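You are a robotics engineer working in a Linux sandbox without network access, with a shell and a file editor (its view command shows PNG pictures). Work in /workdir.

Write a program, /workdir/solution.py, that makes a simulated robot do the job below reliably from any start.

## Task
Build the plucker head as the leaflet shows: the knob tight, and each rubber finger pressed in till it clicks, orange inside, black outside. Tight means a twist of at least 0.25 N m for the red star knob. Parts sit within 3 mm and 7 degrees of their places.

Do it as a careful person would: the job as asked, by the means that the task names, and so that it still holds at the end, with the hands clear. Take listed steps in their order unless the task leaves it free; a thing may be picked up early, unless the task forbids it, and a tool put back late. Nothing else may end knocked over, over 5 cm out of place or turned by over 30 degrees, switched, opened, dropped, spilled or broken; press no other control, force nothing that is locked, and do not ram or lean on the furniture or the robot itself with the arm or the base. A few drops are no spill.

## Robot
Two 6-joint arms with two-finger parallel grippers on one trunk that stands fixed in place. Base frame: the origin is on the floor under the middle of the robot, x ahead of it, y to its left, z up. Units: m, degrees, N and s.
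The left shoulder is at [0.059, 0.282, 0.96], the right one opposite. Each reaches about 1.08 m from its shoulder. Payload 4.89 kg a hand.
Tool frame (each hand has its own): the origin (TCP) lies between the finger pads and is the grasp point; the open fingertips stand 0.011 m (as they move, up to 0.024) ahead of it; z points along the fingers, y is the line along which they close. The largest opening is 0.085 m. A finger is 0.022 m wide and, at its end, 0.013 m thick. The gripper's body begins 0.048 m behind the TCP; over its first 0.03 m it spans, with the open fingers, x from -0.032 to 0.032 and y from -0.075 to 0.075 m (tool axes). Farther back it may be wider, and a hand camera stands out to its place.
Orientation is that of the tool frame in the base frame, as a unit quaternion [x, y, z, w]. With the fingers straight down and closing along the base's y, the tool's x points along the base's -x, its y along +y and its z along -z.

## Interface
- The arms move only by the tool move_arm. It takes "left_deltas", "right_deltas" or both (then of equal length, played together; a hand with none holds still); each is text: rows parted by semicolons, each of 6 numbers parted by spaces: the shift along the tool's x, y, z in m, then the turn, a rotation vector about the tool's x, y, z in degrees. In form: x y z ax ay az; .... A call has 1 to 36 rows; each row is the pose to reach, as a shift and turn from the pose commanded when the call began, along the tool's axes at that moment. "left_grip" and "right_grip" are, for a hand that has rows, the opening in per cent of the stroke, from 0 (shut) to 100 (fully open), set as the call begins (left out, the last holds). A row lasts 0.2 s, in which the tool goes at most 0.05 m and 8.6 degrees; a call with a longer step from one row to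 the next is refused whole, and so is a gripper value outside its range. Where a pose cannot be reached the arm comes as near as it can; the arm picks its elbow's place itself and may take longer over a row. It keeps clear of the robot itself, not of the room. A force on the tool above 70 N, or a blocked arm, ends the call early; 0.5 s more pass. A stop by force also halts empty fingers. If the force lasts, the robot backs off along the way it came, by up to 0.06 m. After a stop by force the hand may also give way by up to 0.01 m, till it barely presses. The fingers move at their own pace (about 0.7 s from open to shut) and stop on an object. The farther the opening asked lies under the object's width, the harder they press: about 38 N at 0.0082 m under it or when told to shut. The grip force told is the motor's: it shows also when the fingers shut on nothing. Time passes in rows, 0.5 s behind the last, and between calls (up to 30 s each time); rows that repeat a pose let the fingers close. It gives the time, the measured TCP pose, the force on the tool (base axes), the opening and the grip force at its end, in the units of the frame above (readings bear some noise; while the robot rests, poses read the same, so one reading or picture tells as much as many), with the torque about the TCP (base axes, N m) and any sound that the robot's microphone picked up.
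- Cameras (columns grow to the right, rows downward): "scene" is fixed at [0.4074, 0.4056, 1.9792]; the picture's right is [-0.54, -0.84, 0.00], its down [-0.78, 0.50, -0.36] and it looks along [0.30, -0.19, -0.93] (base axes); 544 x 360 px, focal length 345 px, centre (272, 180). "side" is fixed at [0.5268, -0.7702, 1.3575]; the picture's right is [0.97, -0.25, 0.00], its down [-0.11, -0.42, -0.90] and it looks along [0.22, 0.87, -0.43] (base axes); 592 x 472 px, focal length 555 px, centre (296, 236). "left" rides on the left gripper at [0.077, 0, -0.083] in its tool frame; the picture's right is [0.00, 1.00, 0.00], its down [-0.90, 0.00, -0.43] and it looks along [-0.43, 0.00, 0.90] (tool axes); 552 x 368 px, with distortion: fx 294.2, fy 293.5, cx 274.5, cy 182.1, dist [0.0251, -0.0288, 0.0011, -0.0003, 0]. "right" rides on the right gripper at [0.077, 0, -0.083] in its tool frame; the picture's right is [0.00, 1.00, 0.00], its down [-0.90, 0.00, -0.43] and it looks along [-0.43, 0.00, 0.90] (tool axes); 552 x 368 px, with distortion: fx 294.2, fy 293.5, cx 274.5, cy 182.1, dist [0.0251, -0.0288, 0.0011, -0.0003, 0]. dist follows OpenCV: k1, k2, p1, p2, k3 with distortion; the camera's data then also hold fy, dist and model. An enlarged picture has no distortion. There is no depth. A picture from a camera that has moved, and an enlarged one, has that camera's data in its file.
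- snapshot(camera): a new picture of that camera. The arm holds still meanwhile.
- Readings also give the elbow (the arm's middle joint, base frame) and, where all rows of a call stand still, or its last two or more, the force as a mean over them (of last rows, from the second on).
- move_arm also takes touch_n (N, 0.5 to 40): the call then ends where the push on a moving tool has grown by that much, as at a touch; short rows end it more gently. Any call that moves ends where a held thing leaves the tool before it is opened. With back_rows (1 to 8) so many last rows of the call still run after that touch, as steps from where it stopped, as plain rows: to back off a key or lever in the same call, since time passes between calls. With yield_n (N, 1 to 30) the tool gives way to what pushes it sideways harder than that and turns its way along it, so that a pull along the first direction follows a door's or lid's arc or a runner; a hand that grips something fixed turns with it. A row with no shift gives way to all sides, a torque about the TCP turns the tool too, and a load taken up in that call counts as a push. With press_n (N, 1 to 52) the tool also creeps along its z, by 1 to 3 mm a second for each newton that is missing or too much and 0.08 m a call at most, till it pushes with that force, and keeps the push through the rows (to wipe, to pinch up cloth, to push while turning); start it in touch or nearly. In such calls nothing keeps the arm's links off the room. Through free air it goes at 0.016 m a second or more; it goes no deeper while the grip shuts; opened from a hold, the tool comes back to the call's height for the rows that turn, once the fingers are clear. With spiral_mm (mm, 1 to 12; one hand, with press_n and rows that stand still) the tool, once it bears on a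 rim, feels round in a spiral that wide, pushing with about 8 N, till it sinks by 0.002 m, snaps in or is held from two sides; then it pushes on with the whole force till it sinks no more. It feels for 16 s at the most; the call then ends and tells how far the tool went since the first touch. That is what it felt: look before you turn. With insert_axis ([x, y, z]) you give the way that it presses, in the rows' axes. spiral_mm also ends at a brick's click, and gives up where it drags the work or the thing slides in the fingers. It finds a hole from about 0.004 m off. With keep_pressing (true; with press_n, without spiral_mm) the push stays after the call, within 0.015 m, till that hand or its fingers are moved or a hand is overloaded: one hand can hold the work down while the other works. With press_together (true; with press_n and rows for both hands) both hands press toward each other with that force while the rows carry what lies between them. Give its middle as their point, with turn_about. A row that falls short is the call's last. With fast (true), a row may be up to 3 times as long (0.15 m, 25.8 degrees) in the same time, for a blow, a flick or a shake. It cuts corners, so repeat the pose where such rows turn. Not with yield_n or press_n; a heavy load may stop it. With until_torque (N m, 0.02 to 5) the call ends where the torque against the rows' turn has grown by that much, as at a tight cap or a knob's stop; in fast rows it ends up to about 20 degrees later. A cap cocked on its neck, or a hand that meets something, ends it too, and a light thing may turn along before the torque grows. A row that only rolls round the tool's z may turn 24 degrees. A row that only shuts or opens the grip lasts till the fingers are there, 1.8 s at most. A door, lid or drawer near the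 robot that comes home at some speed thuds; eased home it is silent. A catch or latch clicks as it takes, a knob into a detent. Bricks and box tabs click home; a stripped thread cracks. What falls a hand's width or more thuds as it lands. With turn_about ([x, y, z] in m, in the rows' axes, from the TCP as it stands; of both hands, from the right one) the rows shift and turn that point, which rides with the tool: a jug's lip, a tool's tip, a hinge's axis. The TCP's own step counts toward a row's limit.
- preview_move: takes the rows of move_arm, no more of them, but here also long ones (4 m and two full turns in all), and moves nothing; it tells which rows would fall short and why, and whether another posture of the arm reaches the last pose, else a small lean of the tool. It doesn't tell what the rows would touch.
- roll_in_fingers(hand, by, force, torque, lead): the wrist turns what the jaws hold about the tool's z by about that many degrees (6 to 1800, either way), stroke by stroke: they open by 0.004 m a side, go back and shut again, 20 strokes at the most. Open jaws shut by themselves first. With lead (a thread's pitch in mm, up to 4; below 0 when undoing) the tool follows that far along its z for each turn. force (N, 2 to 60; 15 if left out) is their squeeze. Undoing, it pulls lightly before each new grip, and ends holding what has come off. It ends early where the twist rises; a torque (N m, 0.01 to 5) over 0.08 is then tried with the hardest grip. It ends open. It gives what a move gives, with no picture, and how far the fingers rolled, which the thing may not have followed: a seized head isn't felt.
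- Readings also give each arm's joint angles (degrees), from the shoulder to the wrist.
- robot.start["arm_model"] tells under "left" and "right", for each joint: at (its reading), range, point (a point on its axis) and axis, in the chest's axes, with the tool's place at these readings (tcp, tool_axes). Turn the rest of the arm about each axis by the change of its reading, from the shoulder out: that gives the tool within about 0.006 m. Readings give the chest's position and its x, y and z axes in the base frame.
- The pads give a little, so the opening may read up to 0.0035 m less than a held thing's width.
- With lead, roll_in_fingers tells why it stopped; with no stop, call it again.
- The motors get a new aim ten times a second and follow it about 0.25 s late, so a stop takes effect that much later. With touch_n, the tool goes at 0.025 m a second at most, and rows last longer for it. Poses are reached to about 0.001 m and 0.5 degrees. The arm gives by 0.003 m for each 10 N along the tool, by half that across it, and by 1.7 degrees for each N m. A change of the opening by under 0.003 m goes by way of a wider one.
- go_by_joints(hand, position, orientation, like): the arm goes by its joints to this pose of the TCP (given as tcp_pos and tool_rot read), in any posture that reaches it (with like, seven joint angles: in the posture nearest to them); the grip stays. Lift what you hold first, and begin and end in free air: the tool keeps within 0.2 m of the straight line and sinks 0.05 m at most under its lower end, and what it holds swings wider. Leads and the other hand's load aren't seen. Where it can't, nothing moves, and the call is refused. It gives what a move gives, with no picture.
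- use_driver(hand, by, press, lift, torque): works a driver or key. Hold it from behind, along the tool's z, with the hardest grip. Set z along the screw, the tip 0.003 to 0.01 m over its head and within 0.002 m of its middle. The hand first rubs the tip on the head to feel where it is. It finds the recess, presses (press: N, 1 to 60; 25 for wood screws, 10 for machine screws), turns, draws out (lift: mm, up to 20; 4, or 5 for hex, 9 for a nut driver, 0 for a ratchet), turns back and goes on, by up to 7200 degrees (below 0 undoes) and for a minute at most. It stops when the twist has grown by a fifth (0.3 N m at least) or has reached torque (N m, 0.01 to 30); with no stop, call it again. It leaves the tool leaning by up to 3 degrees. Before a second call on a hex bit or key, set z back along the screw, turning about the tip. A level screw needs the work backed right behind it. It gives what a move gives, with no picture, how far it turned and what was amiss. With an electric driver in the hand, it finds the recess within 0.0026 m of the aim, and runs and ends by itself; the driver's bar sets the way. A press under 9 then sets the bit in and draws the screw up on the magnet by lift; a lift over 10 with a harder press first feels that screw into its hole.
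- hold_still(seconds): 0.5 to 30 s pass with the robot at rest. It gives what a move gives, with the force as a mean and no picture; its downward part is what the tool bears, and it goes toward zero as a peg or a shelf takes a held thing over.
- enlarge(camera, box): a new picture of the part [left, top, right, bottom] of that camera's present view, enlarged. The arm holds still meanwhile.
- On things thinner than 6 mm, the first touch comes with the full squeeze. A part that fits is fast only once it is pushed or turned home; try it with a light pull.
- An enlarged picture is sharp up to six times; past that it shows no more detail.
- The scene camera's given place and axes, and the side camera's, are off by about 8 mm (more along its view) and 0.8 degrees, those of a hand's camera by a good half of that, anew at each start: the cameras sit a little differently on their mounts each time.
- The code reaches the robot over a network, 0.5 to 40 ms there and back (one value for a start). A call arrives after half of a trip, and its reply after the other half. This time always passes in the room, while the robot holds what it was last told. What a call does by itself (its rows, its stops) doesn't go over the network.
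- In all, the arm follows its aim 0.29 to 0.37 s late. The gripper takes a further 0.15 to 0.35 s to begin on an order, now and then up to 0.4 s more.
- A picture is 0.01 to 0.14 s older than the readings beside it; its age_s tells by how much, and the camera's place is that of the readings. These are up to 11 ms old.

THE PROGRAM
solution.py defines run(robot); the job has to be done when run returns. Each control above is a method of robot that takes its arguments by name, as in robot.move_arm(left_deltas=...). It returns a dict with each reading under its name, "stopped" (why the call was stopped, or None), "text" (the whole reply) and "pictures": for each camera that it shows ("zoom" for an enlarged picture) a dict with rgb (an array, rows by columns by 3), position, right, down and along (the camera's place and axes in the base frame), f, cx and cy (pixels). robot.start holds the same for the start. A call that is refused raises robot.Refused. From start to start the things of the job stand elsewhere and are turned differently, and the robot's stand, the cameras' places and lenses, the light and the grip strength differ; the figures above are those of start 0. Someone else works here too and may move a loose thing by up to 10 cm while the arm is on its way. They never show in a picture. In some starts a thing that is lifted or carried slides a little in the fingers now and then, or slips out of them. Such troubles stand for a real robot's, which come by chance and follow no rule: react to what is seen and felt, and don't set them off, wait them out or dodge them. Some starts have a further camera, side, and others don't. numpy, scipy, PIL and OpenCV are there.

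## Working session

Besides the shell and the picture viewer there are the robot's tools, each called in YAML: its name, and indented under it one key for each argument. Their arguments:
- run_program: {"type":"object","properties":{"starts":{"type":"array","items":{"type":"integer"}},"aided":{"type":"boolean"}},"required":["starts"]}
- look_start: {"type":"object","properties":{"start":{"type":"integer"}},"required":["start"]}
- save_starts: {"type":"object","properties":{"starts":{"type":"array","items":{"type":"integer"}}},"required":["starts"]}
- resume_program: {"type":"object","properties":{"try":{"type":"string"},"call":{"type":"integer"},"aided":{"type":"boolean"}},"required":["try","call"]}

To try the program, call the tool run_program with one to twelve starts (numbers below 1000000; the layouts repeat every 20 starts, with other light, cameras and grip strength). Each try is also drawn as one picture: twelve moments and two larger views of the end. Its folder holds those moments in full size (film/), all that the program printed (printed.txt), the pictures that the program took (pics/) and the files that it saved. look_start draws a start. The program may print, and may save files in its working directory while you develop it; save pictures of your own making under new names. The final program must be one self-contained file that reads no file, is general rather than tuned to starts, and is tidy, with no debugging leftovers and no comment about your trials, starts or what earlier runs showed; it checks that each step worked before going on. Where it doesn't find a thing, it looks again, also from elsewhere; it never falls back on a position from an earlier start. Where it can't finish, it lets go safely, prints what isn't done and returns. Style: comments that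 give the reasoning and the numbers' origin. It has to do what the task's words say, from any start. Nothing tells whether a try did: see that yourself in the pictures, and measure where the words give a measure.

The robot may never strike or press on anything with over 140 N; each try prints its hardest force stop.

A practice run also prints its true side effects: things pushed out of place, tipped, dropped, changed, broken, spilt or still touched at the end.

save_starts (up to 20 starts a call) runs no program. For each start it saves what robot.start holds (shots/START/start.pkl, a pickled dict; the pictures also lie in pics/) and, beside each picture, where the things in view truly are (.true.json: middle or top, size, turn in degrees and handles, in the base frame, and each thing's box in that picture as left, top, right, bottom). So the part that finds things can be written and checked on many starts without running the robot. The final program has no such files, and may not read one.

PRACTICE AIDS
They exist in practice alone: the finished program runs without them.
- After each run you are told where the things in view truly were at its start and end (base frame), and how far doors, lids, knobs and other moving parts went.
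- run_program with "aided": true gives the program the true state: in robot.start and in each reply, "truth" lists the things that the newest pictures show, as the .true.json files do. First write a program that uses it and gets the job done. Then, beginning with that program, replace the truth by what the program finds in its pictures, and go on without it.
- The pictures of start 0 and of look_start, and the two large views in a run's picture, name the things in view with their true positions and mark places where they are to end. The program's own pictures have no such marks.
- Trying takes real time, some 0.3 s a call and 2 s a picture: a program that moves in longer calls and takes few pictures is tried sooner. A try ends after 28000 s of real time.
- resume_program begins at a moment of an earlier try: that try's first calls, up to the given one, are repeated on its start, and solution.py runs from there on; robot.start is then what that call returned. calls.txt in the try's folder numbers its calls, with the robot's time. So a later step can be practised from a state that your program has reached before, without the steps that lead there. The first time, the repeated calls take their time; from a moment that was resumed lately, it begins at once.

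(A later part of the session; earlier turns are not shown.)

```bash
cd /workdir && cat src/b_vision.py
```

```text
# ---------------------------------------------------------------------------------------------
# Pictures
# ---------------------------------------------------------------------------------------------
# Middle and half width of each colour's hue; brass and orange overlap and are told apart by shape.
HUES = dict(ring=(215, 20), knob=(0, 14), washer=(44, 18), orange=(34, 14), tray=(140, 30))
CORNERS = np.array([(i, j, k) for i in (0, 1) for j in (0, 1) for k in (0, 1)])


def ramp(values, low, high):
    return np.clip((values - low) / (high - low), 0, 1).astype(np.float32)


def blur(image, sigma):
    return cv2.GaussianBlur(image, (0, 0), sigma)


class View:
    """An undistorted picture from a hand camera.

    error is that camera's mounting error (shift and rotation vector in the tool frame). All views
    of a camera share the array, so a calibration also corrects the pictures taken before it."""

    def __init__(self, picture, tcp, tool, opening, error):
        self.rgb = picture["rgb"].astype(np.float32)
        self.tool, self.error = tool, error
        self.told_eye = np.array(picture["position"], float)
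        self.told_axes = Rotation.from_matrix(
            np.array([picture["right"], picture["down"], picture["along"]]).T).as_matrix()
        self.f = picture["f"]
        self.centre = np.array([picture["cx"], picture["cy"]]) - 0.5    # pixel middles are whole numbers
        self.images = {}
        self.clear = np.ones(self.rgb.shape[:2], np.float32)            # 0 where the jaws hide the scene
        margin = np.array([[-2 * MM], [2 * MM]])
        for box in hand_boxes(opening)[:6]:
            self.blank(self.clear, tcp + (box + margin)[CORNERS, range(3)] @ tool.T)

    @property
    def eye(self):
        return self.told_eye + self.tool @ self.error[:3]

    def to_camera(self, points):
        return (points - self.eye) @ turn(self.tool @ self.error[3:]) @ self.told_axes

    def project(self, points):
        seen = self.to_camera(points)
        return seen[..., :2] / np.maximum(seen[..., 2:], 10 * MM) * self.f + self.centre

    def sample(self, image, points):
        """The image's values at a 2-D array of points; 0 outside the picture."""
        pixels = np.clip(self.project(points), -9, 9999).astype(np.float32)
        return cv2.remap(image, pixels, None, cv2.INTER_LINEAR)

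    def blank(self, image, points):
        cv2.fillConvexPoly(image, cv2.convexHull(np.rint(self.project(points)).astype(np.int32)), 0)

    def flatten(self, image, grid, z):
        """The image as it falls on the level plane z, with the grid's cells as pixels."""
        origin, dx, dy = self.to_camera(np.array([grid.point(i, j, z) for i, j in ((0, 0), (1, 0), (0, 1))]))
        lens = np.array([[self.f, 0, self.centre[0]], [0, self.f, self.centre[1]], [0, 0, 1]])
        warp = lens @ np.array([dy - origin, dx - origin, origin]).T
        return cv2.warpPerspective(image, warp, grid.shape[::-1], flags=cv2.INTER_LINEAR | cv2.WARP_INVERSE_MAP)

    def tone(self, kind):
        """An image in which that kind of part is brighter than what lies round it."""
        if kind not in self.images:
            r, g, b = cv2.split(self.rgb)
            if kind in ("black", "hub"):      # logarithmic, so that edges count alike in shade and glare
                self.images[kind] = np.log((r + g + b) / 3 + 10) * (-80 if kind == "black" else 80)
            else:
                self.images[kind] = dict(ring=b - (r + g) / 2, knob=r - (g + b) / 2, washer=r - b, orange=r - b,
                                         plate=(r + b) / 2)[kind]
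        return self.images[kind]

    def likeness(self, kind):
        """From 0 to 1: how well each pixel has that kind of part's colour."""
        if ("like", kind) not in self.images:
            hue, saturation, value = cv2.split(cv2.cvtColor(blur(self.rgb, 0.7) / 255, cv2.COLOR_RGB2HSV))
            if kind == "black":
                # Black rubber has 0.2 to 0.6 of the brightness of the steel round it. A closing wider
                # than a finger at the height of the bench gives that background.
                width = int(50 * MM * self.f / (self.eye[2] - TABLE)) | 1
                background = cv2.morphologyEx(value, cv2.MORPH_CLOSE, np.ones((width, width), np.uint8))
                background = np.minimum(background, 1.2 * np.median(value[self.clear > 0]))
                like = ramp(value / (background + 1e-3), 0.8, 0.6) * ramp(saturation, 0.55, 0.4)
            else:
                middle, half = HUES[kind]
                like = ramp(np.abs((hue - middle + 180) % 360 - 180), half, half - 5) * ramp(saturation, 0.3, 0.45)
            self.images["like", kind] = like
        return self.images["like", kind]

    def edges(self, part, span):
        """For the part's outline points in clear sight: the points, their normals, and how far
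        along each the nearest strong edge lies (NaN if none within the span)."""
        points, normals = part.outline(self.eye)
        if len(points):
            shown = self.sample(self.clear, points[:, None])[:, 0] > 0.99
            points, normals = points[shown], normals[shown]
        if not len(points):
            return points, normals, np.zeros(0)
        pixel = np.linalg.norm(part.middle - self.eye) / self.f
        span = max(span, 2 * pixel)
        sigma = max(1.0, span / pixel / 8)
        reach = int(span / pixel + 3 * sigma) + 1
        steps = np.arange(-reach, reach + 1)
        lines = points[:, None] + normals[:, None] * (steps * pixel)[:, None]
        profile = self.sample(self.tone(part.kind), lines)
        # Scaled so that a sharp step gives its own height, in grey levels.
        fall = -2.5 * sigma * ndimage.gaussian_filter1d(profile, sigma, axis=1, order=1, mode="nearest")
        usable = ndimage.minimum_filter1d(self.sample(self.clear, lines), int(4 * sigma) | 1, axis=1) > 0.99
        peak = usable & (fall > 5) & (fall == ndimage.maximum_filter1d(fall, 3, axis=1))
        merit = peak * fall * np.clip(1.2 - (steps * pixel / span) ** 2, 0, 1)
        rows, best = np.arange(len(points)), np.clip(merit.argmax(1), 1, len(steps) - 2)
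        before, top, after = (fall[rows, best + k] for k in (-1, 0, 1))
        offsets = steps[best] + 0.5 * (before - after) / np.minimum(before - 2 * top + after, -1e-6)
        return points, normals, np.where(merit[rows, best] > 0, offsets * pixel, np.nan)


def fit(part, views, first_span, slack, frame=np.eye(3), error=None):
    """Moves the part till its outline lies on the edges in the views; returns the share that does.

    slack tells how far the pose may be off, along (mm) and about (degrees) the frame's axes. If the
    views' camera error is given, it is fitted too."""
    slack = np.r_[np.array(slack[:3]) * MM, np.radians(slack[3:])]
    if error is not None:
        slack = np.r_[slack, [6 * MM] * 3, [np.radians(0.5)] * 3]       # the mounts' stated tolerance
    moved = np.zeros(len(slack))
    for span in np.r_[first_span, np.geomspace(first_span, 1 * MM, 6), 1 * MM]:
        slopes, offsets = [], []
        pivot = part.middle
        for view in views:
            points, normals, found = view.edges(part, span)
            columns = [normals @ frame, np.cross(points - pivot, normals) @ frame]
            if error is not None:
                columns += [-normals @ view.tool, -np.cross(points - view.eye, normals) @ view.tool]
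            slopes.append(np.hstack(columns)[np.isfinite(found)])
            offsets.append(found[np.isfinite(found)])
        slopes, offsets = np.vstack(slopes), np.concatenate(offsets)
        step = np.zeros(len(slack))
        for scale in span * np.array([1, 0.5, 0.3, 0.25]):              # reweighting drops stray edges
            weights = 1 / (scale ** 2 + (offsets - slopes @ step) ** 2) / 4     # neighbours share their errors
            step = np.linalg.solve(slopes.T * weights @ slopes + np.diag(slack ** -2),
                                   slopes.T * weights @ offsets - moved * slack ** -2)
        moved += step
        spin = turn(frame @ step[3:6])
        part.p, part.R = pivot + frame @ step[:3] + spin @ (part.p - pivot), spin @ part.R
        if error is not None:
            error += step[6:]
    return agreement(part, views)


def agreement(part, views):
    """The share of the part's outline that lies within 0.8 mm, or else one pixel, of an edge."""
    hits = []
    for view in views:
        near = max(0.8 * MM, np.linalg.norm(part.middle - view.eye) / view.f)
        hits.extend(np.abs(view.edges(part, 2 * near)[2]) < near)
    return np.sum(hits) / (len(hits) + 5)


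class Grid:
    """Square cells over the part of the bench that the arms reach."""
    cell = 2.5 * MM
    corner = np.array([0.52, -0.75])
    shape = (224, 640)

    def point(self, i, j, z):
        return np.r_[self.corner + self.cell * np.array([i, j]), z]


GRID = Grid()


def candidates(kind, views, floor, count=4):
    """The likeliest poses of a flat part whose underside is at the height floor, best first.

    Edge directions, as complex numbers on the plane of the part's top face, are averaged over the
    views and correlated with its outline at every turn."""
    edges = EDGES[kind]
    edges = edges[np.abs(edges[:, 2] - edges[0, 2]) < 2 * MM]
    z = floor + edges[0, 2]
    field, seen = 0, 0
    for view in views:
        image = 100 * view.likeness(kind) if kind in HUES else view.tone(kind)
        pixels_per_cell = GRID.cell * view.f / (view.eye[2] - z)
        flat = blur(view.flatten(blur(image, pixels_per_cell / 3), GRID, z), 0.7)
        clear = cv2.erode(view.flatten(view.clear, GRID, z), np.ones((5, 5)))
        down_x, down_y = np.gradient(-flat)
        field = field + clear * (down_x + 1j * down_y) / np.hypot(np.hypot(down_x, down_y), 4)
        seen = seen + clear
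    field = field / (seen + 0.5)
    half = int(np.linalg.norm(edges[:, :2], axis=1).max() / GRID.cell) + 1
    scores = []
    yaws = np.arange(0, REPEATS[kind], 10 if kind == "knob" else 3)
    for yaw in yaws:
        points, normals = edges[:, :3] @ about_z(yaw).T, edges[:, 3:] @ about_z(yaw).T
        kernel = np.zeros((2 * half + 1,) * 2, np.complex64)
        np.add.at(kernel, tuple(half - np.rint(points[:, :2].T / GRID.cell).astype(int)),
                  normals[:, 0] - 1j * normals[:, 1])
        scores.append(signal.fftconvolve(field, kernel, "same").real.astype(np.float32) / len(edges))
    best, best_yaw = np.max(scores, 0), yaws[np.argmax(scores, 0)]
    peaks = np.argwhere((best == ndimage.maximum_filter(best, 15)) & (best > 0.2))
    peaks = sorted(peaks, key=lambda cell: -best[tuple(cell)])[:count]
    return [Part(kind, GRID.point(i, j, floor), about_z(best_yaw[i, j])) for i, j in peaks]


def finger_hull(finger, margin):
    rings = [circle(radius + margin, z, 10)[:, :3] for radius, z in
             ((8 * MM, -margin), (13.5 * MM, 14 * MM), (8 * MM, HEIGHT[finger.kind] + margin))]
    return finger.p + np.vstack(rings) @ finger.R.T


def finger_guesses(solid, heights):
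    """Rough poses of fingers in a voxel volume: upright ones first, then slanting and lying ones."""
    column = blur(solid[(heights > TABLE + 0.02) & (heights < TABLE + 0.09)].mean(0), 1.5)
    cells = np.argwhere((column == ndimage.maximum_filter(column, 7)) & (column > 0.4))
    for i, j in sorted(cells, key=lambda cell: -column[tuple(cell)]):
        yield [(GRID.point(i, j, TABLE + 2 * MM), UP)]
    smooth = ndimage.gaussian_filter(solid, (0.5, 1.5, 1.5))
    seeds = np.argwhere((smooth == ndimage.maximum_filter(smooth, (3, 9, 9))) & (smooth > 0.4))
    slopes = np.radians(np.arange(-50, 51, 10))[:, None, None]
    directions = (np.cos(slopes) * bearings(np.arange(0, 180, 6.0)) + np.sin(slopes) * UP).reshape(-1, 3)
    steps = np.arange(-20, 21) * 4 * MM
    scale = np.array([GRID.cell, GRID.cell, heights[1] - heights[0]])
    for k, i, j in sorted(seeds, key=lambda seed: -smooth[tuple(seed)])[:60]:
        # The best 80 mm stretch of any line through the seed.
        lines = np.array([i, j, k]) + directions[:, None] * steps[:, None] / scale
        values = ndimage.map_coordinates(smooth, np.moveaxis(lines[..., [2, 0, 1]], -1, 0), order=1)
        means = ndimage.uniform_filter1d(values, 21, axis=1, mode="constant")
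        line, step = np.unravel_index(means.argmax(), means.shape)
        if means[line, step] > 0.35:
            middle = GRID.point(i, j, heights[k]) + directions[line] * steps[step]
            yield [(middle - way * back * MM, way)                  # either end may be the foot
                   for back in (48, 40, 56) for way in (directions[line], -directions[line])]


def find_fingers(views, known):
    """All loose fingers in the views, in any pose. known: the hub and the fingers that are in.

    A voxel counts as solid to the degree that every view which sees it shows the colour there.
    What a finger accounts for is blanked, so that its image cannot vouch for a phantom."""
    unexplained = [view.clear.copy() for view in views]

    def explain(part):
        points = (part.p + (LABEL + rectangle(0.0, (50 * MM, 12 * MM), 0)[:, :3]) @ part.R.T
                  if part.kind == "hub" else finger_hull(part, 1.5 * MM))
        for view, mask in zip(views, unexplained):
            if view.to_camera(points)[:, 2].min() > 0.02:
                view.blank(mask, points)

    def support(finger):
        line = finger.at(np.linspace(18, 88, 12) * MM)[None]
        shown = sum(view.sample(mask * view.likeness(finger.kind), line) for view, mask in zip(views, unexplained))
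        return np.mean(shown / (sum(view.sample(mask, line) for view, mask in zip(views, unexplained)) + 0.5))

    for part in known:
        explain(part)
    found = []
    heights = TABLE + np.arange(6, 103, 6) * MM
    for colour in FINGERS:
        images = [np.dstack([mask * view.likeness(colour), mask]) for view, mask in zip(views, unexplained)]
        sums = np.array([sum(view.flatten(image, GRID, z) for view, image in zip(views, images)) for z in heights])
        solid = (sums[..., 0] / (sums[..., 1] + 0.7)) ** 2
        for poses in finger_guesses(solid, heights):
            guesses = [Part(colour, foot, swing(UP, axis)) for foot, axis in poses]
            if support(guesses[0]) < 0.5:
                continue
            slack = (4, 4, 4, 1, 1, 1) if len(guesses) == 1 else (8, 8, 8, 12, 12, 12)
            near = [view for view in views if view.sample(view.clear, guesses[0].at(PROFILE_SIDES)[None]).any()]
            shares = [fit(guess, near, 6 * MM, slack) for guess in guesses[:2]]
            if max(shares) > 0.3:
                shares += [fit(guess, near, 6 * MM, slack) for guess in guesses[2:]]
            finger = guesses[np.argmax(shares)]
            note("   guess", colour, finger.middle * 1e3, round(finger.tilt), np.round(shares, 2), round(support(finger), 2))  #DEV
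            finger.share = max(shares)
            if finger.share > 0.45 and support(finger) > 0.55:
                found.append(finger)
                explain(finger)
    return found
```

```bash
cd /workdir && cat src/c_arm.py && cat src/z_dev.py
```

```text
# ---------------------------------------------------------------------------------------------
# Arms
# ---------------------------------------------------------------------------------------------
STROKE = 85 * MM
STILL = np.zeros(6)


class Mishap(Exception):
    """A step did not work out; it is begun again after a new look."""


def leaning(pitch):
    """Tool axes with the fingers down, then pitched towards +x, away from the hand's camera."""
    return turn([0, -np.radians(pitch), 0]) @ np.diag([-1.0, 1.0, -1.0])


def balls_of(part):
    """The part as balls (x, y, z, radius), for keeping the hands clear of it."""
    def ring(radius, z, size):
        points = circle(radius * MM, z * MM, max(1, int(6 * radius / size)))[:, :3]
        return np.c_[points, np.full(len(points), size * MM)]

    if part.kind in FINGERS:
        balls = [ring(0, z, max(finger_radius(z * MM) / MM, 8)) for z in np.linspace(7, 89, 14)]
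    elif part.kind == "hub":
        base = rectangle(0.0, (73 * MM, 73 * MM), 7 * MM)[:, :3]
        balls = [np.c_[base, np.full(len(base), 7.5 * MM)], ring(30, 24, 13)]
        balls += [ring(0, z, 12) for z in range(40, 95, 10)]
    elif part.kind == "plate":
        balls = [ring(89, 7, 8), ring(68, 2, 13), ring(45, 2, 13), ring(12, 21, 10)]
    else:
        size = HEIGHT[part.kind] / MM / 2
        balls = [ring(RADIUS[part.kind] / MM - size, size, size)]
    balls = np.vstack(balls)
    return np.c_[part.p + balls[:, :3] @ part.R.T, balls[:, 3]]


def clearance(p, R, opening, balls):
    """The least gap between the hand and the balls, for a list of tool poses."""
    balls = balls[np.linalg.norm(balls[:, :3] - p.mean(0), axis=1) < 0.3]
    gap = np.full(len(p), 0.1)
    if len(balls):
        local = (balls[:, :3] - p[:, None]) @ R
        for low, high in hand_boxes(opening):
            outside = np.maximum(np.maximum(low - local, local - high), 0)
            gap = np.minimum(gap, (np.linalg.norm(outside, axis=-1) - balls[:, 3]).min(1))
    return gap


def hang(R, boxes):
    """How far the boxes' lowest corner lies under the TCP, for tool axes R."""
    return -(R[..., 2, :] @ boxes[:, CORNERS, range(3)].reshape(-1, 3).T).min(-1)


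def between(start, end, step, degrees):
    """Evenly spaced poses after start, up to end."""
    (p0, R0), (p1, R1) = start, end
    vector = Rotation.from_matrix(R0.T @ R1).as_rotvec()
    count = int(max(np.linalg.norm(p1 - p0) / step, np.degrees(np.linalg.norm(vector)) / degrees)) + 1
    return [(p0 + (p1 - p0) * k / count, R0 @ turn(vector * k / count)) for k in range(1, count + 1)]


class Arm:
    """One arm with its hand and camera. held is the part in the jaws, in the tool frame."""

    def __init__(self, robot, side):
        self.robot, self.side = robot, side
        self.sign = 1 if side == "left" else -1
        self.base = np.array(robot.start["chest position"]) + [0.06, 0.42 * self.sign, 0]
        self.held = None
        self.read(robot.start)
        self.camera = robot.start["pictures"][side]
        self.eye = (np.array(self.camera["position"]) - self.p) @ self.R
        self.sight = self.R.T @ np.array([self.camera[key] for key in ("right", "down", "along")]).T
        self.camera_error, self.calibrated = np.zeros(6), False

    def read(self, reply):
        self.reply = reply
        self.p = np.array(reply[self.side + "_tcp_pos"], float)
        self.R = Rotation.from_quat(reply[self.side + "_tool_rot"]).as_matrix()
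        self.opening = reply[self.side + "_opening"]
        self.force = np.array(reply.get(self.side + "_mean force", reply[self.side + "_wrist_force"]), float)

    def posture(self, p, R):
        """For tool poses: the span from shoulder to wrist (0.817 when stretched), the wrist's roll,
        and the sine of the tool's angle out of the arm's plane (the wrist is singular at 1).

        From the arm model: the last wrist joint is 0.242 behind the TCP and 0.1 from the one
        before it, and the arm's plane passes 0.134 beside the base axis."""
        z = R[..., 2]
        wrist = p - 0.242 * z - self.base
        heading = np.degrees(np.arctan2(wrist[..., 1], wrist[..., 0]) + self.sign * np.arcsin(
            np.minimum(0.134 / np.hypot(wrist[..., 0], wrist[..., 1]), 1)))
        ahead, across = bearings(heading), bearings(heading + 90)
        link = unit(np.cross(z, across))
        wrist = wrist - 0.1 * link
        roll = np.arctan2((np.cross(R[..., 0], link) * z).sum(-1), -(link * R[..., 0]).sum(-1))
        return np.hypot((wrist * ahead).sum(-1), wrist[..., 2]), np.degrees(roll), np.abs((z * across).sum(-1))

    def strain(self, p, R):
        """A cost for tool poses: small for easy ones, infinite for those out of reach."""
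        span, roll, sideways = self.posture(p, R)
        cost = (np.maximum(span - 0.78, 0) / 0.012) ** 2 + (roll / 60) ** 2
        return np.where((span < 0.805) & (np.abs(roll) < 150) & (sideways < 0.9), cost, np.inf)

    def heading(self, p):
        return np.degrees(np.arctan2(p[1] - self.base[1], p[0] - self.base[0]))

    def load(self):
        """The held part in the base frame."""
        return Part(self.held.kind, self.p + self.R @ self.held.p, self.R @ self.held.R)

    def take(self, part):
        self.held = Part(part.kind, (part.p - self.p) @ self.R, self.R.T @ part.R)

    def hang(self, R):
        """How far the hand, or what it holds, reaches under the TCP."""
        depth = hang(R, hand_boxes(0))
        if self.held is not None:
            balls = balls_of(self.held)
            depth = np.maximum(depth, (balls[:, 3] - R[..., 2, :] @ balls[:, :3].T).max(-1))
        return depth

    def call(self, rows, opening=None, **options):
        """One move_arm call. Returns whether it was stopped; a lost part is a mishap."""
        options[self.side + "_deltas"] = "; ".join(" ".join(f"{value:.5f}" for value in row) for row in rows)
        if opening is not None:
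            options[self.side + "_grip"] = float(np.clip(100 * opening / STROKE, 0, 100))
        self.read(self.robot.move_arm(**options))
        trace(self, len(rows), {k: v for k, v in options.items() if "deltas" not in k})  #DEV
        if self.held is not None and (self.opening < 8 * MM or "left the" in str(self.reply["stopped"])):
            kind, self.held = self.held.kind, None
            raise Mishap(f"the {kind} part left the {self.side} hand")
        return bool(self.reply["stopped"])

    def set_jaws(self, opening):
        if opening:
            self.held = None
        self.call([STILL], opening)

    def move(self, *poses, opening=None, step=45 * MM, touch=None):
        """Straight lines through the poses. With touch (N), returns whether a touch ended the move."""
        path = []
        for pose in poses:
            path += between(path[-1] if path else (self.p, self.R), pose, step, 8.2)
        path.append(path[-1])           # a still row, so that the next picture is taken at rest
        options = dict(touch_n=touch) if touch else {}
        for first in range(0, len(path), 36):
            # Rows count from the commanded pose, which the reading matches to 1 mm and 0.5 degrees.
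            # A later call therefore begins by repeating the last pose, to take up that difference.
            rows = [np.r_[(p - self.p) @ self.R, Rotation.from_matrix(self.R.T @ R).as_rotvec(degrees=True)]
                    for p, R in path[first:first + 36]]
            if np.linalg.norm(rows[0][:3]) > 49 * MM or np.linalg.norm(rows[0][3:]) > 8.5:
                return self.move(*path[first:], opening=opening, step=step, touch=touch)
            if self.call(rows, opening, **options):
                if touch:
                    return True
                raise Mishap(f"the {self.side} arm was stopped: {self.reply['stopped']}")
        return False

    def settle(self, p, R, opening=None):
        """Goes to the pose, and once more if the first move ended off it."""
        for _ in range(2):
            self.move((p, R), opening=opening)
            if np.linalg.norm(self.p - p) < 0.9 * MM and Rotation.from_matrix(self.R.T @ R).magnitude() < 0.009:
                return
        if np.linalg.norm(self.p - p) > 4 * MM:
            raise Mishap(f"the {self.side} arm does not reach its aim")

    def travel(self, p, R, ceiling, opening=None):
        """Up, across with everything over the ceiling height, and down to the pose."""
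        stops = [(self.p, self.R), (p, R)]
        if abs(self.posture(p, R)[1] - self.posture(self.p, self.R)[1]) > 120:      # turn by way of zero roll
            middle = (self.p + p) / 2
            stops.insert(1, (middle, about_z(self.heading(middle)) @ leaning(20)))

        def raised(pose):
            return pose[0] + UP * max(0, ceiling + self.hang(pose[1]) - pose[0][2]), pose[1]

        stops = [raised(pose) for pose in stops]
        path = [pose for leg in zip(stops, stops[1:]) for pose in between(*leg, 42 * MM, 8)]
        if stops[0][0][2] > self.p[2] + 1 * MM:
            self.move(stops[0])         # the jaws keep their width till they are clear
        self.move(*map(raised, path), opening=opening)
        if np.linalg.norm(self.p - p) > 5 * MM:
            self.move((p, R))

    def look(self, target=None, radius=None):
        """A picture of a ball round the target, or of all that the camera sees."""
        height, width = self.camera["rgb"].shape[:2]
        half, middle = np.array([width, height]) / 2, np.array([width, height]) / 2
        if target is not None:
            seen = ((target - self.p) @ self.R - self.eye) @ self.sight
            half = half * np.clip(radius / seen[2] * self.camera["f"] / half[1], 1 / 6, 1)
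            middle = np.clip(seen[:2] / seen[2] * self.camera["f"] + [self.camera["cx"], self.camera["cy"]],
                             half, 2 * middle - half)
        box = [int(round(value)) for value in np.r_[middle - half, middle + half]]
        picture = self.robot.enlarge(camera=self.side, box=box)["pictures"]["zoom"]
        view = View(picture, self.p, self.R, self.opening, self.camera_error)
        keep(view, self, picture)  #DEV
        return view

    def look_from(self, target, radius, distance, slant, bearing, ceiling):
        """Looks at the target with about that slant from the vertical and that bearing from the arm's
        own heading; flatter, straighter or from farther off as far as reach and ceiling demand."""
        own_slant = angle_between(self.sight[:, 2], UP)
        choices = []
        for flatter in range(0, 75 - slant, 5):
            for straighter in (0, 0.25, 0.5, 0.75, 1):
                R = about_z(self.heading(target) + bearing * (1 - straighter)) @ leaning(slant + flatter - own_slant)
                farther = np.arange(0, 0.35, 0.02)
                p = target - (self.sight[:, 2] * (distance + farther[:, None]) + self.eye) @ R.T
                good = np.isfinite(self.strain(p, R)) & (self.posture(p, R)[0] < 0.795) \
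                    & (p[:, 2] - self.hang(R) > ceiling)
                if good.any():
                    k = good.argmax()
                    choices.append((flatter / 10 + straighter * abs(bearing) / 20 + farther[k] / 0.05, p[k], R))
        if not choices:
            raise Mishap(f"the {self.side} camera cannot be brought to bear")
        _, p, R = min(choices, key=lambda choice: choice[0])
        self.travel(p, R, ceiling, None if self.held else STROKE)
        return self.look(target, radius) if radius else self.look()

    def measure_load(self):
        """Finds where the held part now sits in the jaws; returns whether its outline was seen."""
        part = self.load()
        view = self.look(part.middle, RADIUS.get(part.kind, 45 * MM) + 15 * MM)
        # The pads fix it along their closing line; it may have slid or swung between them.
        tries = []
        for span, slack in ((3 * MM, (2, 0.7, 2, 2, 4, 4)), (9 * MM, (6, 1, 8, 3, 12, 12))):
            guess = part.copy()
            tries.append((fit(guess, [view], span, slack, frame=self.R), guess))
            if tries[-1][0] > 0.75:
                break
        share, guess = max(tries, key=lambda pair: pair[0])
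        note("in hand", part.kind, np.round([t[0] for t in tries], 2), (guess.p - part.p) @ self.R * 1e3, np.degrees(Rotation.from_matrix(guess.R @ part.R.T).as_rotvec() @ self.R))  #DEV
        show(view, [guess])  #DEV
        if share > 0.45:
            self.take(guess)
        return share > 0.45

    def feel_in(self, newtons, millimetres):
        """Presses the held part straight down, feeling for its seat in a spiral."""
        self.call([STILL] * 3, press_n=newtons, spiral_mm=millimetres, insert_axis=list(-UP @ self.R))

    def heard(self, *sounds):
        return any(line.startswith("heard") and sound in line
                   for line in self.reply["text"].splitlines() for sound in sounds)


#DEVBEGIN
import pickle as _pickle, time as _time
from PIL import Image as _Image
DEV = dict(n=0, t=0.0, pics=[])
np.set_printoptions(precision=2, suppress=True, linewidth=200)
Part.__repr__ = lambda s: "%s %s tilt %.1f yaw %.1f" % (s.kind, np.round(s.p * 1e3, 1), s.tilt, np.degrees(np.arctan2(s.R[1, 0], s.R[0, 0]) if s.tilt < 20 else np.arctan2(s.axis[1], s.axis[0])))
def note(*a):
    open("log.txt", "a").write("%6.1f " % DEV["t"] + " ".join(("%.2f" % x) if isinstance(x, float) else str(x) for x in a) + "\n")
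def trace(arm, n, options):
    r = arm.reply; DEV["t"] = r["time_s"]; DEV["n"] += 1
    extra = [l for l in r["text"].split("\n") if l and not l.startswith(("left_", "right_", "time_s", "chest ")) and "joints allow" not in l]
    open("log.txt", "a").write("%6.1f    . %s n=%d %s p=%s F=%s T=%s o=%.1f %s %s\n" % (r["time_s"], arm.side[0], n, options or "", np.round(arm.p * 1e3, 1), np.round(arm.force, 1), r[arm.side + "_torque"], arm.opening * 1e3, r["stopped"] or "", extra or ""))
def keep(view, arm, picture):
    view.index = len(DEV["pics"])
    DEV["pics"].append((arm.side, {k: v for k, v in picture.items() if k != "rgb"}, arm.p, arm.R, arm.opening, arm.camera_error.copy(), arm.held and (arm.held.kind, arm.held.p.copy(), arm.held.R.copy()), DEV["t"]))
def show(v, parts):
    im = (255 * (v.rgb / 255) ** 0.75 * (0.7 + 0.3 * v.clear[..., None])).astype(np.uint8).copy()
    for p in parts:
        P, N, d = v.edges(p, 0.0016)
        for u, x in zip(v.project(P), d):
            cv2.circle(im, tuple(np.rint(u * 16).astype(int)), 16, (0, 255, 0) if abs(x) < 0.0008 else (255, 0, 255), -1, cv2.LINE_AA, 4)
    _Image.fromarray(im).save("v%03d_%04d.jpg" % (v.index, DEV["t"]), quality=85)
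def finish():
    _pickle.dump(DEV["pics"], open("views.pkl", "wb"))
#DEVEND
```

```bash
cd /workdir && cat src/d_job.py
```

```text
# ---------------------------------------------------------------------------------------------
# The job
# ---------------------------------------------------------------------------------------------
# Per part: its width in the jaws, the height on it where the pads bear, and how far their tips go
# beyond that. The tips stay 2.5 mm or more over whatever the part rests on.
GRIPS = dict(ring=(54, 6, 3), plate=(42, 22, 5), washer=(36, 4.5, 2), knob=(43, 14, 6.5),
             orange=(19, 82, 14), black=(19, 82, 14))
GRIPS = {kind: np.array(values) * MM for kind, values in GRIPS.items()}
SHANK_WIDTH = 22 * MM
SPARE = 15 * MM                   # the jaws come down this much wider than the part
# Per part, over the hub's underside: where its hole meets the first close fit, and its seat.
STACK = dict(ring=(47 * MM, 35.5 * MM), plate=(75 * MM, 48.5 * MM), washer=(101.5 * MM, 78.5 * MM),
             knob=(101.5 * MM, 95 * MM))
KNOB_HOME = 88 * MM               # the knob's underside when it is screwed down on the washer
KNOB_TORQUE = 0.4                 # N m: well over the 0.25 that counts as tight
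THREAD_PITCH = 1.25               # mm, of the M8 stud
STUB = 12 * MM                    # how deep a finger goes into the plate
PITCHES = np.arange(0, 46, 7.5)   # leans of the hand on an upright finger: a leaning hand reaches farther
SPINS = np.array([about_z(yaw) for yaw in range(0, 360, 15)])
UPRIGHT = 12                      # degrees; a finger that tilts more would have toppled


def holds(part, pitches):
    """Tool poses that hold the part by its top, for every pitch and every spin about its axis."""
    width, height, beyond = GRIPS[part.kind]
    R = np.array([part.R @ SPINS @ leaning(pitch) for pitch in pitches]).reshape(-1, 3, 3)
    return part.at(height) - R[..., 2] * (fingertip(width) - beyond), R


def shank_holds(finger):
    """Tool poses that hold a lying finger across its shank and leave its top free, with their costs."""
    level = unit(np.cross(UP, finger.axis))
    poses = []
    for closing in (level, -level):
        for tip_over in (-30, -15, 0, 15, 30):           # about the finger's axis
            y = turn(finger.axis * np.radians(tip_over)) @ closing
            square = unit(np.cross(y, finger.axis))
            for lean in (-30, -20, -10, 0, 10, 20, 30):  # about the closing line
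                z = turn(y * np.radians(lean)) @ square * -np.sign(square[2])
                R = np.array([np.cross(y, z), y, z]).T
                for height in (30, 38):
                    p = finger.at(height * MM) - z * (fingertip(SHANK_WIDTH) - 8 * MM)
                    # Backed off as far as the open jaws need to clear the bench.
                    short = max(0, TABLE + 2 * MM + hang(R, hand_boxes(SHANK_WIDTH + SPARE)[:2]) - p[2]) / -z[2]
                    if short < 4 * MM:
                        poses.append((p - z * short, R, (tip_over / 10) ** 2 + (lean / 20) ** 2 + (height - 30) / 16))
    return tuple(np.array(column) for column in zip(*poses))


class Job:
    """What is known of the bench, and the steps of the leaflet."""

    def __init__(self, robot):
        self.robot = robot
        self.left, self.right = self.arms = Arm(robot, "left"), Arm(robot, "right")
        self.views, self.surveys = [], 0      # pictures of the last survey; none once they are out of date
        self.parts = {}                       # hub, ring, plate, washer and knob, wherever they are
        self.mounted, self.tight = [], False
        self.fingers, self.seated = [], []    # loose ones, and those in the plate
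        self.spots = []                       # level places that things were taken from
        self.tray_rim = np.zeros((0, 4))

    # ---- moving about ------------------------------------------------------------------------
    @property
    def ceiling(self):
        """A height 13 mm over everything on the job's part of the bench."""
        return max([TABLE + 0.11] + [finger.p[2] + HEIGHT[finger.kind] for finger in self.seated]) + 13 * MM

    def park(self, arm):
        p = np.array([0.45, 0.55 * arm.sign, TABLE + 0.31])
        if np.linalg.norm(arm.p - p) > 0.03:
            arm.travel(p, leaning(0), self.ceiling)

    def other(self, arm):
        return self.right if arm is self.left else self.left

    def look_from(self, arm, target, radius, distance, *sides):
        """One picture from each side, given as (slant, bearing)."""
        self.park(self.other(arm))
        return [arm.look_from(target, radius, distance, *side, self.ceiling) for side in sides]

    def nearest_arm(self, p):
        return min((arm for arm in self.arms if arm.calibrated or arm is self.left),
                   key=lambda arm: np.linalg.norm(p - arm.base))

    # ---- finding things ----------------------------------------------------------------------
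    def survey(self, arms):
        """Six wide pictures per arm, along its half of the bench; from other places each time."""
        self.views = []
        for arm in sorted(arms, key=lambda arm: abs(arm.p[1])):
            stations = np.linspace(0.62, -0.04, 6) if arm is self.left else np.linspace(-0.5, 0.08, 6)
            if abs(arm.p[1] - stations[0]) > abs(arm.p[1] - stations[-1]):
                stations = stations[::-1]
            for k, y in enumerate(stations):
                x, slant = (0.86, 25) if (k + self.surveys) % 2 else (0.77, 38)
                target = np.array([x, y + 0.03 * (self.surveys % 3 - 1), TABLE])
                self.views += self.look_from(arm, target, None, 0.42, (slant, round(-0.5 * arm.heading(target))))
        self.surveys += 1

    def calibrate(self, arm, plate, known):
        """Fits the arm's camera mount, and the plate's pose unless it is known, to the plate's holes."""
        views = self.look_from(arm, plate.middle, 0.115, 0.26, (25, 55), (15, 0), (25, -55), (55, 0))
        before = arm.camera_error.copy()
        for seen in candidates("plate", views[1:2], plate.p[2], 2):
            if known:
                arm.camera_error[:3] += (plate.p - seen.p) @ views[1].tool
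                seen = plate.copy()
            slack = (0.2, 0.2, 0.2, 0.05, 0.05, 0.1) if known else (8, 8, 8, 2, 2, 3)
            share = fit(seen, views, 8 * MM, slack, error=arm.camera_error)
            note("calibrate", arm.side, share, seen, arm.camera_error[:3] * 1e3, np.degrees(arm.camera_error[3:]))  #DEV
            if share > 0.75:
                arm.calibrated = True
                return seen
            arm.camera_error[:] = before
        return None

    def inspect(self, part, arm=None):
        """Refines a part's pose from close by; returns the share of its outline that was seen."""
        arm = arm or self.nearest_arm(part.p)
        if part.kind == "hub":
            views = self.look_from(arm, part.at(0.025), 0.11, 0.28, (45, -45), (15, 0), (45, 35))
            share = fit(part, views, 5 * MM, (6, 6, 4, 0.05, 0.05, 3))
        elif part.kind in FINGERS:
            views = self.look_from(arm, part.middle, 0.08, 0.28, (35, -45), (20, 0), (35, 45))
            twins = [Part(part.kind, part.middle - way * back * MM, swing(UP, way))
                     for way in (part.axis, -part.axis) for back in (48, 41, 55)]
            shares = [fit(twin, views, 5 * MM, (6, 6, 6, 8, 8, 8)) for twin in twins]
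            share, part.p, part.R = max(shares), twins[np.argmax(shares)].p, twins[np.argmax(shares)].R
            note(np.round(shares, 2))  #DEV
        else:
            views = self.look_from(arm, part.middle, RADIUS[part.kind] + 0.02, 0.24, (45, 25), (20, -15))
            share = fit(part, views, 6 * MM, (6, 6, 6, 8, 8, 15))
        note("inspect", part, round(share, 2))  #DEV
        [show(view, [part]) for view in views]  #DEV
        return share

    def find(self, kind):
        """Finds the hub or a flat part, on the bench or fallen on the hub; surveys again if need be."""
        self.parts.pop(kind, None)
        floors = [TABLE + 2 * MM]
        if kind not in ("hub", "plate") or "hub" in self.parts:
            floors += [TABLE + height * MM for height in (16, 36, 62, 80)]
        for attempt in range(3):
            if attempt or not self.views:
                self.survey(self.arms if attempt else [self.left])
            for floor in floors:
                for part in candidates(kind, self.views, floor, 3):
                    if not self.left.calibrated:        # the plate is sought first, for this purpose
                        part = self.calibrate(self.left, part, known=False)
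                        found = part is not None
                    else:
                        slack = (6, 6, 6, 0.05, 0.05, 3) if kind == "hub" else (6, 6, 8, 6, 6, 15)
                        rough = fit(part, self.views, 6 * MM, slack)
                        note("rough", part, round(rough, 2))  #DEV
                        found = rough > 0.4 and self.inspect(part) > (0.55 if kind == "hub" else 0.65)
                    if found:
                        self.parts[kind] = part
                        return part
        raise Mishap(f"the {kind} is nowhere to be seen")

    def find_fingers(self, arms):
        if arms:
            self.survey(arms)
        self.fingers = find_fingers(self.views, [self.parts["hub"]] + self.seated)
        note("fingers", *["\n      %s %.2f" % (f, f.share) for f in self.fingers])  #DEV
        [show(view, self.fingers) for view in self.views]  #DEV

    def find_tray_rim(self):
        """The green tray's rim stands 9 mm over the bench, in the way of jaws that take a flat part."""
        sums = sum(view.flatten(np.dstack([view.clear * view.likeness("tray"), view.clear]), GRID, TABLE + 7 * MM)
                   for view in self.views)
        green = cv2.morphologyEx(np.uint8(sums[..., 0] > 0.5 * sums[..., 1] + 0.2), cv2.MORPH_OPEN, np.ones((3, 3)))
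        outlines = cv2.findContours(green, cv2.RETR_EXTERNAL, cv2.CHAIN_APPROX_NONE)[0]
        if outlines:
            middle, size, angle = cv2.minAreaRect(max(outlines, key=cv2.contourArea))
            rim = rectangle(0.0, np.array(size) * GRID.cell / 2 - 3 * MM, 0)[:, :3] @ about_z(90 - angle).T
            self.tray_rim = np.c_[GRID.point(*middle[::-1], TABLE + 4.5 * MM) + rim, np.full(len(rim), 4.5 * MM)]
            note("tray", GRID.point(*middle[::-1], 0) * 1e3, np.array(size) * 2.5, angle)  #DEV

    # ---- choosing how to hold ----------------------------------------------------------------
    def obstacles(self, without=None, more=()):
        things = list(self.parts.values()) + self.fingers + self.seated + list(more)
        return np.vstack([self.tray_rim] + [balls_of(thing) for thing in things if thing is not without])

    def costs(self, arm, p, R, width, balls, rise):
        """For tool poses: a cost for reach, there and that much higher, and for nearness to things."""
        cost = np.maximum(arm.strain(p, R), arm.strain(p + rise * UP, R))
        cost[p[:, 2] - hang(R, hand_boxes(width)[6:]) < TABLE + 0.028] = np.inf     # the rack is 18 mm high
        good = np.isfinite(cost)
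        if good.any():
            gap = clearance(p[good], R[good], width + SPARE, balls)
            cost[good] += (np.maximum(10 * MM - gap, 0) / (3 * MM)) ** 2 + 30 * (gap < 0.5 * MM)
        return cost

    def top_costs(self, arm, part, balls):
        """The poses that hold the part by its top, and their costs, by pitch and spin."""
        pitches = PITCHES if part.kind in FINGERS else PITCHES[:2]
        p, R = holds(part, pitches)
        cost = self.costs(arm, p, R, GRIPS[part.kind][0], balls, self.ceiling - part.p[2])
        cost = cost.reshape(len(pitches), -1) + (pitches[:, None] / (20 if part.kind in FINGERS else 3)) ** 2 / 2
        return p.reshape(*cost.shape, 3), R.reshape(*cost.shape, 3, 3), cost

    def top_grasp(self, arm, part, pitch):
        p, R, cost = self.top_costs(arm, part, self.obstacles(without=part))
        best = pitch, cost[pitch].argmin()
        return cost[best], p[best], R[best]

    def shank_grasp(self, arm, finger, more=()):
        p, R, cost = shank_holds(finger)
        cost = cost + self.costs(arm, p, R, SHANK_WIDTH, self.obstacles(finger, more), self.ceiling - TABLE)
        return cost.min(), p[cost.argmin()], R[cost.argmin()]

    def delivery(self, arm, goal, spin=None):
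        """The tool pose that puts the held part at the goal, and the spin that it was chosen with."""
        if goal.kind == "plate":        # the square drive leaves four ways
            R = goal.R @ SPINS[::6] @ arm.held.R.T
        else:
            x = unit(np.cross([0, 1, 0], arm.held.axis))
            R = SPINS @ np.array([-x, np.cross(arm.held.axis, -x), arm.held.axis])
        p = goal.p - R @ arm.held.p
        if spin is None:
            on_hub = goal.kind in STACK and np.linalg.norm((goal.p - self.parts["hub"].p)[:2]) < 0.01
            balls = np.vstack([np.zeros((0, 4))] + [balls_of(f) for f in self.fingers]) if on_hub else self.obstacles()
            cost = self.costs(arm, p, R, GRIPS[goal.kind][0], balls, self.ceiling - goal.p[2])
            spin = cost.argmin()
            note("delivery", arm.side, goal, "cost", round(cost[spin], 1), "spin", spin)  #DEV
            if not np.isfinite(cost[spin]):
                raise Mishap(f"the {arm.side} arm cannot reach the place of the {goal.kind} part")
        return p[spin], R[spin], spin

    # ---- picking up and setting down ---------------------------------------------------------
    def pick(self, arm, part, grasp, width):
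        """Takes the part with the pose that grasp() gives for it, after a last look from just over it."""
        self.park(self.other(arm))
        standing = part.kind in FINGERS and part.tilt < UPRIGHT
        _, p, R = grasp()
        above = max(part.at(np.array([0, HEIGHT[part.kind]]))[:, 2].max() if standing else 0, part.middle[2] + 0.03)
        over = np.r_[p[:2], above + 12 * MM + hang(R, hand_boxes(width + SPARE)[:2])]
        arm.travel(over, R, self.ceiling, width + SPARE)
        view, before = arm.look(part.middle, RADIUS.get(part.kind, 45 * MM) + 15 * MM), part.copy()
        share = fit(part, [view], 5 * MM, (4, 4, 1, 0.5, 0.5, 0.5) if standing else (3, 3, 1, 2, 2, 3))
        note("last look", arm.side, part, round(share, 2), (part.middle - before.middle) * 1e3, "cost", round(_, 1))  #DEV
        show(view, [part])  #DEV
        if share < 0.45:
            raise Mishap(f"the {part.kind} part is not where it was seen")
        spin = part.R @ before.R.T
        p, R = part.p + spin @ (p - before.p), spin @ R
        arm.settle(np.r_[p[:2], arm.p[2]], R)
        if arm.move((p, R), step=8 * MM, touch=6) and arm.p[2] > p[2] + 3.5 * MM:
            raise Mishap(f"the jaws met something beside the {part.kind} part")
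        arm.set_jaws(0)
        if abs(arm.opening - width) > 5 * MM:
            raise Mishap(f"the jaws missed the {part.kind} part")
        arm.take(part)
        arm.held.p[1] -= arm.held.at(GRIPS[part.kind][1] if width != SHANK_WIDTH else 30 * MM)[1]   # now centred
        self.parts.pop(part.kind, None)
        self.fingers = [finger for finger in self.fingers if finger is not part]
        if part.tilt < 3 and part.p[2] < TABLE + 9 * MM:
            self.spots.append(part.copy())
        # 18 mm up frees a finger from the rack, and leaves room to draw it from under the plate's rim.
        lifted = arm.p + 18 * MM * UP
        if "plate" in self.mounted and part.p[2] < self.parts["plate"].p[2] - 0.02:
            balls = balls_of(part)
            out = (balls[:, :3] - self.parts["plate"].p) * [1, 1, 0]
            under = RADIUS["plate"] + 8 * MM + balls[:, 3] - np.linalg.norm(out, axis=1)
            arm.move((lifted, R), (lifted + unit(out.mean(0)) * max(under.max(), 0), R), step=10 * MM)
        else:
            arm.move((lifted, R), step=10 * MM)

    def hover(self, arm, goal, height, spin):
        """Brings the held part to that height over its goal, allowing for how it now sits in the jaws."""
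        p, R, _ = self.delivery(arm, goal, spin)
        arm.settle(p + height * UP, R)

    def carry(self, arm, goal):
        """Carries the held part to the ceiling over its goal and measures it there; returns the spin."""
        p, R, spin = self.delivery(arm, goal)
        arm.travel(p + (self.ceiling - goal.p[2]) * UP, R, self.ceiling)
        arm.measure_load()
        self.hover(arm, goal, self.ceiling - goal.p[2] - 5 * MM, spin)
        return spin

    def release(self, arm):
        arm.set_jaws(arm.opening + 12 * MM)
        arm.move((np.r_[arm.p[:2], max(arm.p[2], self.ceiling + arm.hang(arm.R))], arm.R))

    # ---- steps 2 to 5: the stack on the hub --------------------------------------------------
    def seat_of(self, kind):
        hub = self.parts["hub"]
        return Part(kind, hub.at(STACK[kind][1]), hub.R)

    def is_seated(self, part):
        off = part.p - self.seat_of(part.kind).p
        low = -(STACK["knob"][1] - KNOB_HOME) if part.kind == "knob" else 0
        return np.hypot(*off[:2]) < 3 * MM and low - 2.5 * MM < off[2] < 2.5 * MM and part.tilt < 6

    def mount(self, kind):
        part = self.parts[kind] if kind in self.parts and self.views else self.find(kind)
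        if not self.is_seated(part):
            goal = self.seat_of(kind)
            options = [(self.top_grasp(arm, part, pitch)[0] + self.top_costs(arm, goal, np.zeros((0, 4)))[2][pitch].min()
                        + 10 * (not arm.calibrated), arm, pitch) for arm in self.arms for pitch in (0, 1)]
            cost, arm, pitch = min(options, key=lambda option: option[0])
            if not np.isfinite(cost):
                raise Mishap(f"the {kind} is out of reach")
            if not arm.calibrated and not self.calibrate(arm, self.parts["plate"], known=True):
                raise Mishap(f"the {arm.side} camera could not be calibrated")
            self.pick(arm, part, lambda: self.top_grasp(arm, part, pitch), GRIPS[kind][0])
            spin = self.carry(arm, goal)
            for radius in (3, 5):
                self.hover(arm, goal, STACK[kind][0] - STACK[kind][1] + 4 * MM, spin)
                arm.feel_in(10, radius)
                note("fed", arm.load(), (arm.load().p - goal.p) * 1e3)  #DEV
                if arm.load().p[2] < goal.p[2] + 3.5 * MM:
                    break
                arm.move((arm.p + 4 * MM * UP, arm.R))
                arm.measure_load()
            else:
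                raise Mishap(f"the {kind} does not go onto the hub")
            part = arm.load()
            self.release(arm)
            if self.inspect(part, arm) < 0.6 or not self.is_seated(part):
                raise Mishap(f"the {kind} is not on its seat")
        self.parts[kind] = part
        self.mounted.append(kind)

    def tighten(self):
        arm, knob = self.left, self.parts["knob"]
        self.park(self.right)
        p, R = holds(Part("knob", knob.p, np.eye(3)), [0])
        best = arm.strain(p, R).argmin()
        arm.travel(p[best] + 0.025 * UP, R[best], self.ceiling, GRIPS["knob"][0] + SPARE)
        arm.settle(p[best], R[best])
        for _ in range(3):
            arm.read(self.robot.roll_in_fingers(hand=arm.side, by=1800, force=20, torque=KNOB_TORQUE, lead=THREAD_PITCH))
            trace(arm, 0, "roll")  #DEV
            if "twist" in arm.reply["text"]:
                break
        self.release(arm)
        self.inspect(knob, arm)
        self.tight = True

    # ---- steps 6 and 7: the fingers ----------------------------------------------------------
    def free_holes(self, colour):
        plate = self.parts["plate"]
        holes = [Part(colour, plate.at(HEIGHT["plate"] - STUB) + plate.R @ middle) for middle in hole_middles(colour)]
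        return [hole for hole in holes if all(np.linalg.norm(hole.p - finger.p) > 0.01 for finger in self.seated)]

    def insert(self, arm, hole):
        spin = self.carry(arm, hole)
        for newtons, radius in ((20, 3), (26, 5), (32, 7)):
            self.hover(arm, hole, STUB + 8 * MM, spin)
            arm.measure_load()
            self.hover(arm, hole, STUB + 4 * MM, spin)
            arm.feel_in(newtons, radius)
            note("fed", arm.load(), (arm.load().p - hole.p) * 1e3)  #DEV
            if arm.heard("snap", "click"):
                self.seated.append(hole)
                return self.release(arm)
        raise Mishap(f"the {hole.kind} finger does not click in")

    def hand_over(self, giver, taker, pitch):
        """Passes a finger that is held by its shank to the other hand, which takes it by its top."""
        giver.move((np.r_[giver.p[:2], self.ceiling + giver.hang(giver.R)], giver.R))
        giver.measure_load()
        hub = self.parts["hub"].p
        corners = hand_boxes(SHANK_WIDTH)[:, CORNERS, range(3)].reshape(-1, 3)
        options = []
        for x, y in ((hub[0] - 0.08, -0.05), (0.66, 0.0)):      # over the bench if both arms reach there
            for rise in (35, 50, 65, 80):
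                for bearing in (60, 90, 120):
                    axis = np.cos(np.radians(rise)) * bearings(bearing * taker.sign) + np.sin(np.radians(rise)) * UP
                    middle = np.array([x, y, self.ceiling + 0.085])
                    finger = Part(giver.held.kind, middle - axis * 0.045, swing(UP, axis))
                    R = finger.R @ SPINS @ giver.held.R.T
                    p = finger.p - R @ giver.held.p
                    giving = giver.strain(p, R) + 99 * (p[:, 2] - giver.hang(R) < self.ceiling)
                    q, Q = holds(finger, [pitch])
                    taking = np.maximum(taker.strain(q, Q), taker.strain(q + axis * 0.06, Q))
                    # Each hand is to come from its own side, which keeps the wrists apart.
                    giving += 20 * np.maximum(0.3 + R[:, 1, 2] * giver.sign, 0)
                    k = giving.argmin()
                    balls = np.c_[p[k] + corners @ R[k].T, np.zeros(len(corners))]
                    taking += (np.maximum(25 * MM - clearance(q, Q, GRIPS[finger.kind][0] + SPARE, balls), 0) / (5 * MM)) ** 2
                    j = taking.argmin()
                    options.append((giving[k] + taking[j] + 3 * (y == 0), p[k], R[k], (q[j] - p[k]) @ R[k], R[k].T @ Q[j]))
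        cost, p, R, grip_p, grip_R = min(options, key=lambda option: option[0])
        note("handover cost", round(cost, 1), p, R[:, 2], R @ giver.held.axis)  #DEV
        if not np.isfinite(cost):
            raise Mishap("the hands cannot meet")
        giver.travel(p, R, self.ceiling)
        before = giver.held
        giver.measure_load()
        spin = giver.held.R @ before.R.T            # the planned hold follows any slide of the finger
        q, Q = giver.p + giver.R @ (giver.held.p + spin @ (grip_p - before.p)), giver.R @ spin @ grip_R
        finger, width = giver.load(), GRIPS[giver.held.kind][0]
        taker.travel(q + finger.axis * 0.06, Q, self.ceiling, width + SPARE)
        taker.settle(q + finger.axis * 0.04, Q)
        show(taker.look(finger.middle, 0.07), [finger])  #DEV
        if taker.move((q, Q), step=8 * MM, touch=6):
            raise Mishap("the hands met")
        taker.set_jaws(0)
        if abs(taker.opening - width) > 4 * MM:
            raise Mishap("the second hand missed the finger")
        taker.take(finger)
        giver.set_jaws(SHANK_WIDTH + 20 * MM)
        giver.move((giver.p - giver.R[:, 2] * 0.08, giver.R))
        self.park(giver)

    def choose(self, colour):
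        """The next finger of that colour, its hole, the arm that inserts it and that hand's pitch.

        Fingers are shared out over the holes at the least total cost, rated as if all other holes
        were full. The pair that would then be hardest goes first, while there is still room."""
        holes = self.free_holes(colour)
        full = holes + (self.free_holes("black") if colour == "black" else [])
        fingers = sorted((finger for finger in self.fingers if finger.kind == colour),
                         key=lambda finger: (finger.tilt > UPRIGHT, -finger.share))[:len(holes)]
        if not fingers:
            return None
        placing = np.array([[self.top_costs(arm, hole, self.obstacles(more=[h for h in holes if h is not hole]))[2].min(1)
                             for arm in self.arms] for hole in holes])
        taking = []
        for finger in fingers:
            if finger.tilt < UPRIGHT:
                balls = self.obstacles(finger, holes)
                taking.append([self.top_costs(arm, finger, balls)[2].min(1) for arm in self.arms])
            else:       # picked up by one arm and inserted by the other
                taking.append([np.full(len(PITCHES), self.shank_grasp(self.other(arm), finger, holes)[0])
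                               for arm in self.arms])
        total = np.minimum(np.array(taking)[:, None] + placing[None], 500)     # finger, hole, arm, pitch
        least = total.min((2, 3))
        pairs = list(zip(*optimize.linear_sum_assignment(least)))
        note("pairs", [(int(f), int(h), round(float(least[f, h]), 1)) for f, h in pairs])  #DEV
        f, h = max(pairs, key=lambda pair: least[pair] * (least[pair] < 500))
        arm, pitch = np.unravel_index(total[f, h].argmin(), total[f, h].shape)
        return fingers[f], holes[h], self.arms[arm], pitch

    def fit_finger(self, colour):
        if not self.views or not any(finger.kind == colour for finger in self.fingers):
            self.find_fingers(self.arms)
        choice = self.choose(colour)
        if choice is None:
            raise Mishap(f"no {colour} finger is to be seen")
        finger, hole, arm, pitch = choice
        note("CHOICE", finger, "->", hole, arm.side, PITCHES[pitch])  #DEV
        if finger.tilt < UPRIGHT:
            self.pick(arm, finger, lambda: self.top_grasp(arm, finger, pitch), GRIPS[colour][0])
        else:
            giver = self.other(arm)
            if self.inspect(finger, giver) < 0.6:
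                self.fingers.remove(finger)
                return
            self.pick(giver, finger, lambda: self.shank_grasp(giver, finger), SHANK_WIDTH)
            self.hand_over(giver, arm, PITCHES[pitch])
        self.insert(arm, hole)

    # ---- the whole ---------------------------------------------------------------------------
    def prepare(self):
        self.find("plate")
        self.find("hub")
        self.find_tray_rim()
        self.find_fingers([])

    def retry(self, step, *arguments, tries=4):
        for _ in range(tries):
            try:
                return step(*arguments)
            except Mishap as mishap:
                print(mishap)
                note("MISHAP", mishap)  #DEV
                for arm in self.arms:
                    if arm.held is None:
                        arm.set_jaws(arm.opening + 10 * MM)
                    else:
                        raise
                self.views = []
        raise Mishap("gave up")

    def build(self):
        self.retry(self.prepare)
        for kind in STACK:
            self.retry(self.mount, kind)
        self.retry(self.tighten)
        self.inspect(self.parts["plate"], self.left)
        self.calibrate(self.right, self.parts["plate"], known=True)
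        self.views = []
        for colour in FINGERS:
            while self.free_holes(colour):
                self.retry(self.fit_finger, colour)


def run(robot):
    job = Job(robot)
    DEV["job"] = job  #DEV
    try:
        job.build()
    except Mishap as mishap:
        print("not done:", mishap)
    finally:  #DEV
        finish()  #DEV
    for arm in job.arms:
        job.park(arm)
```

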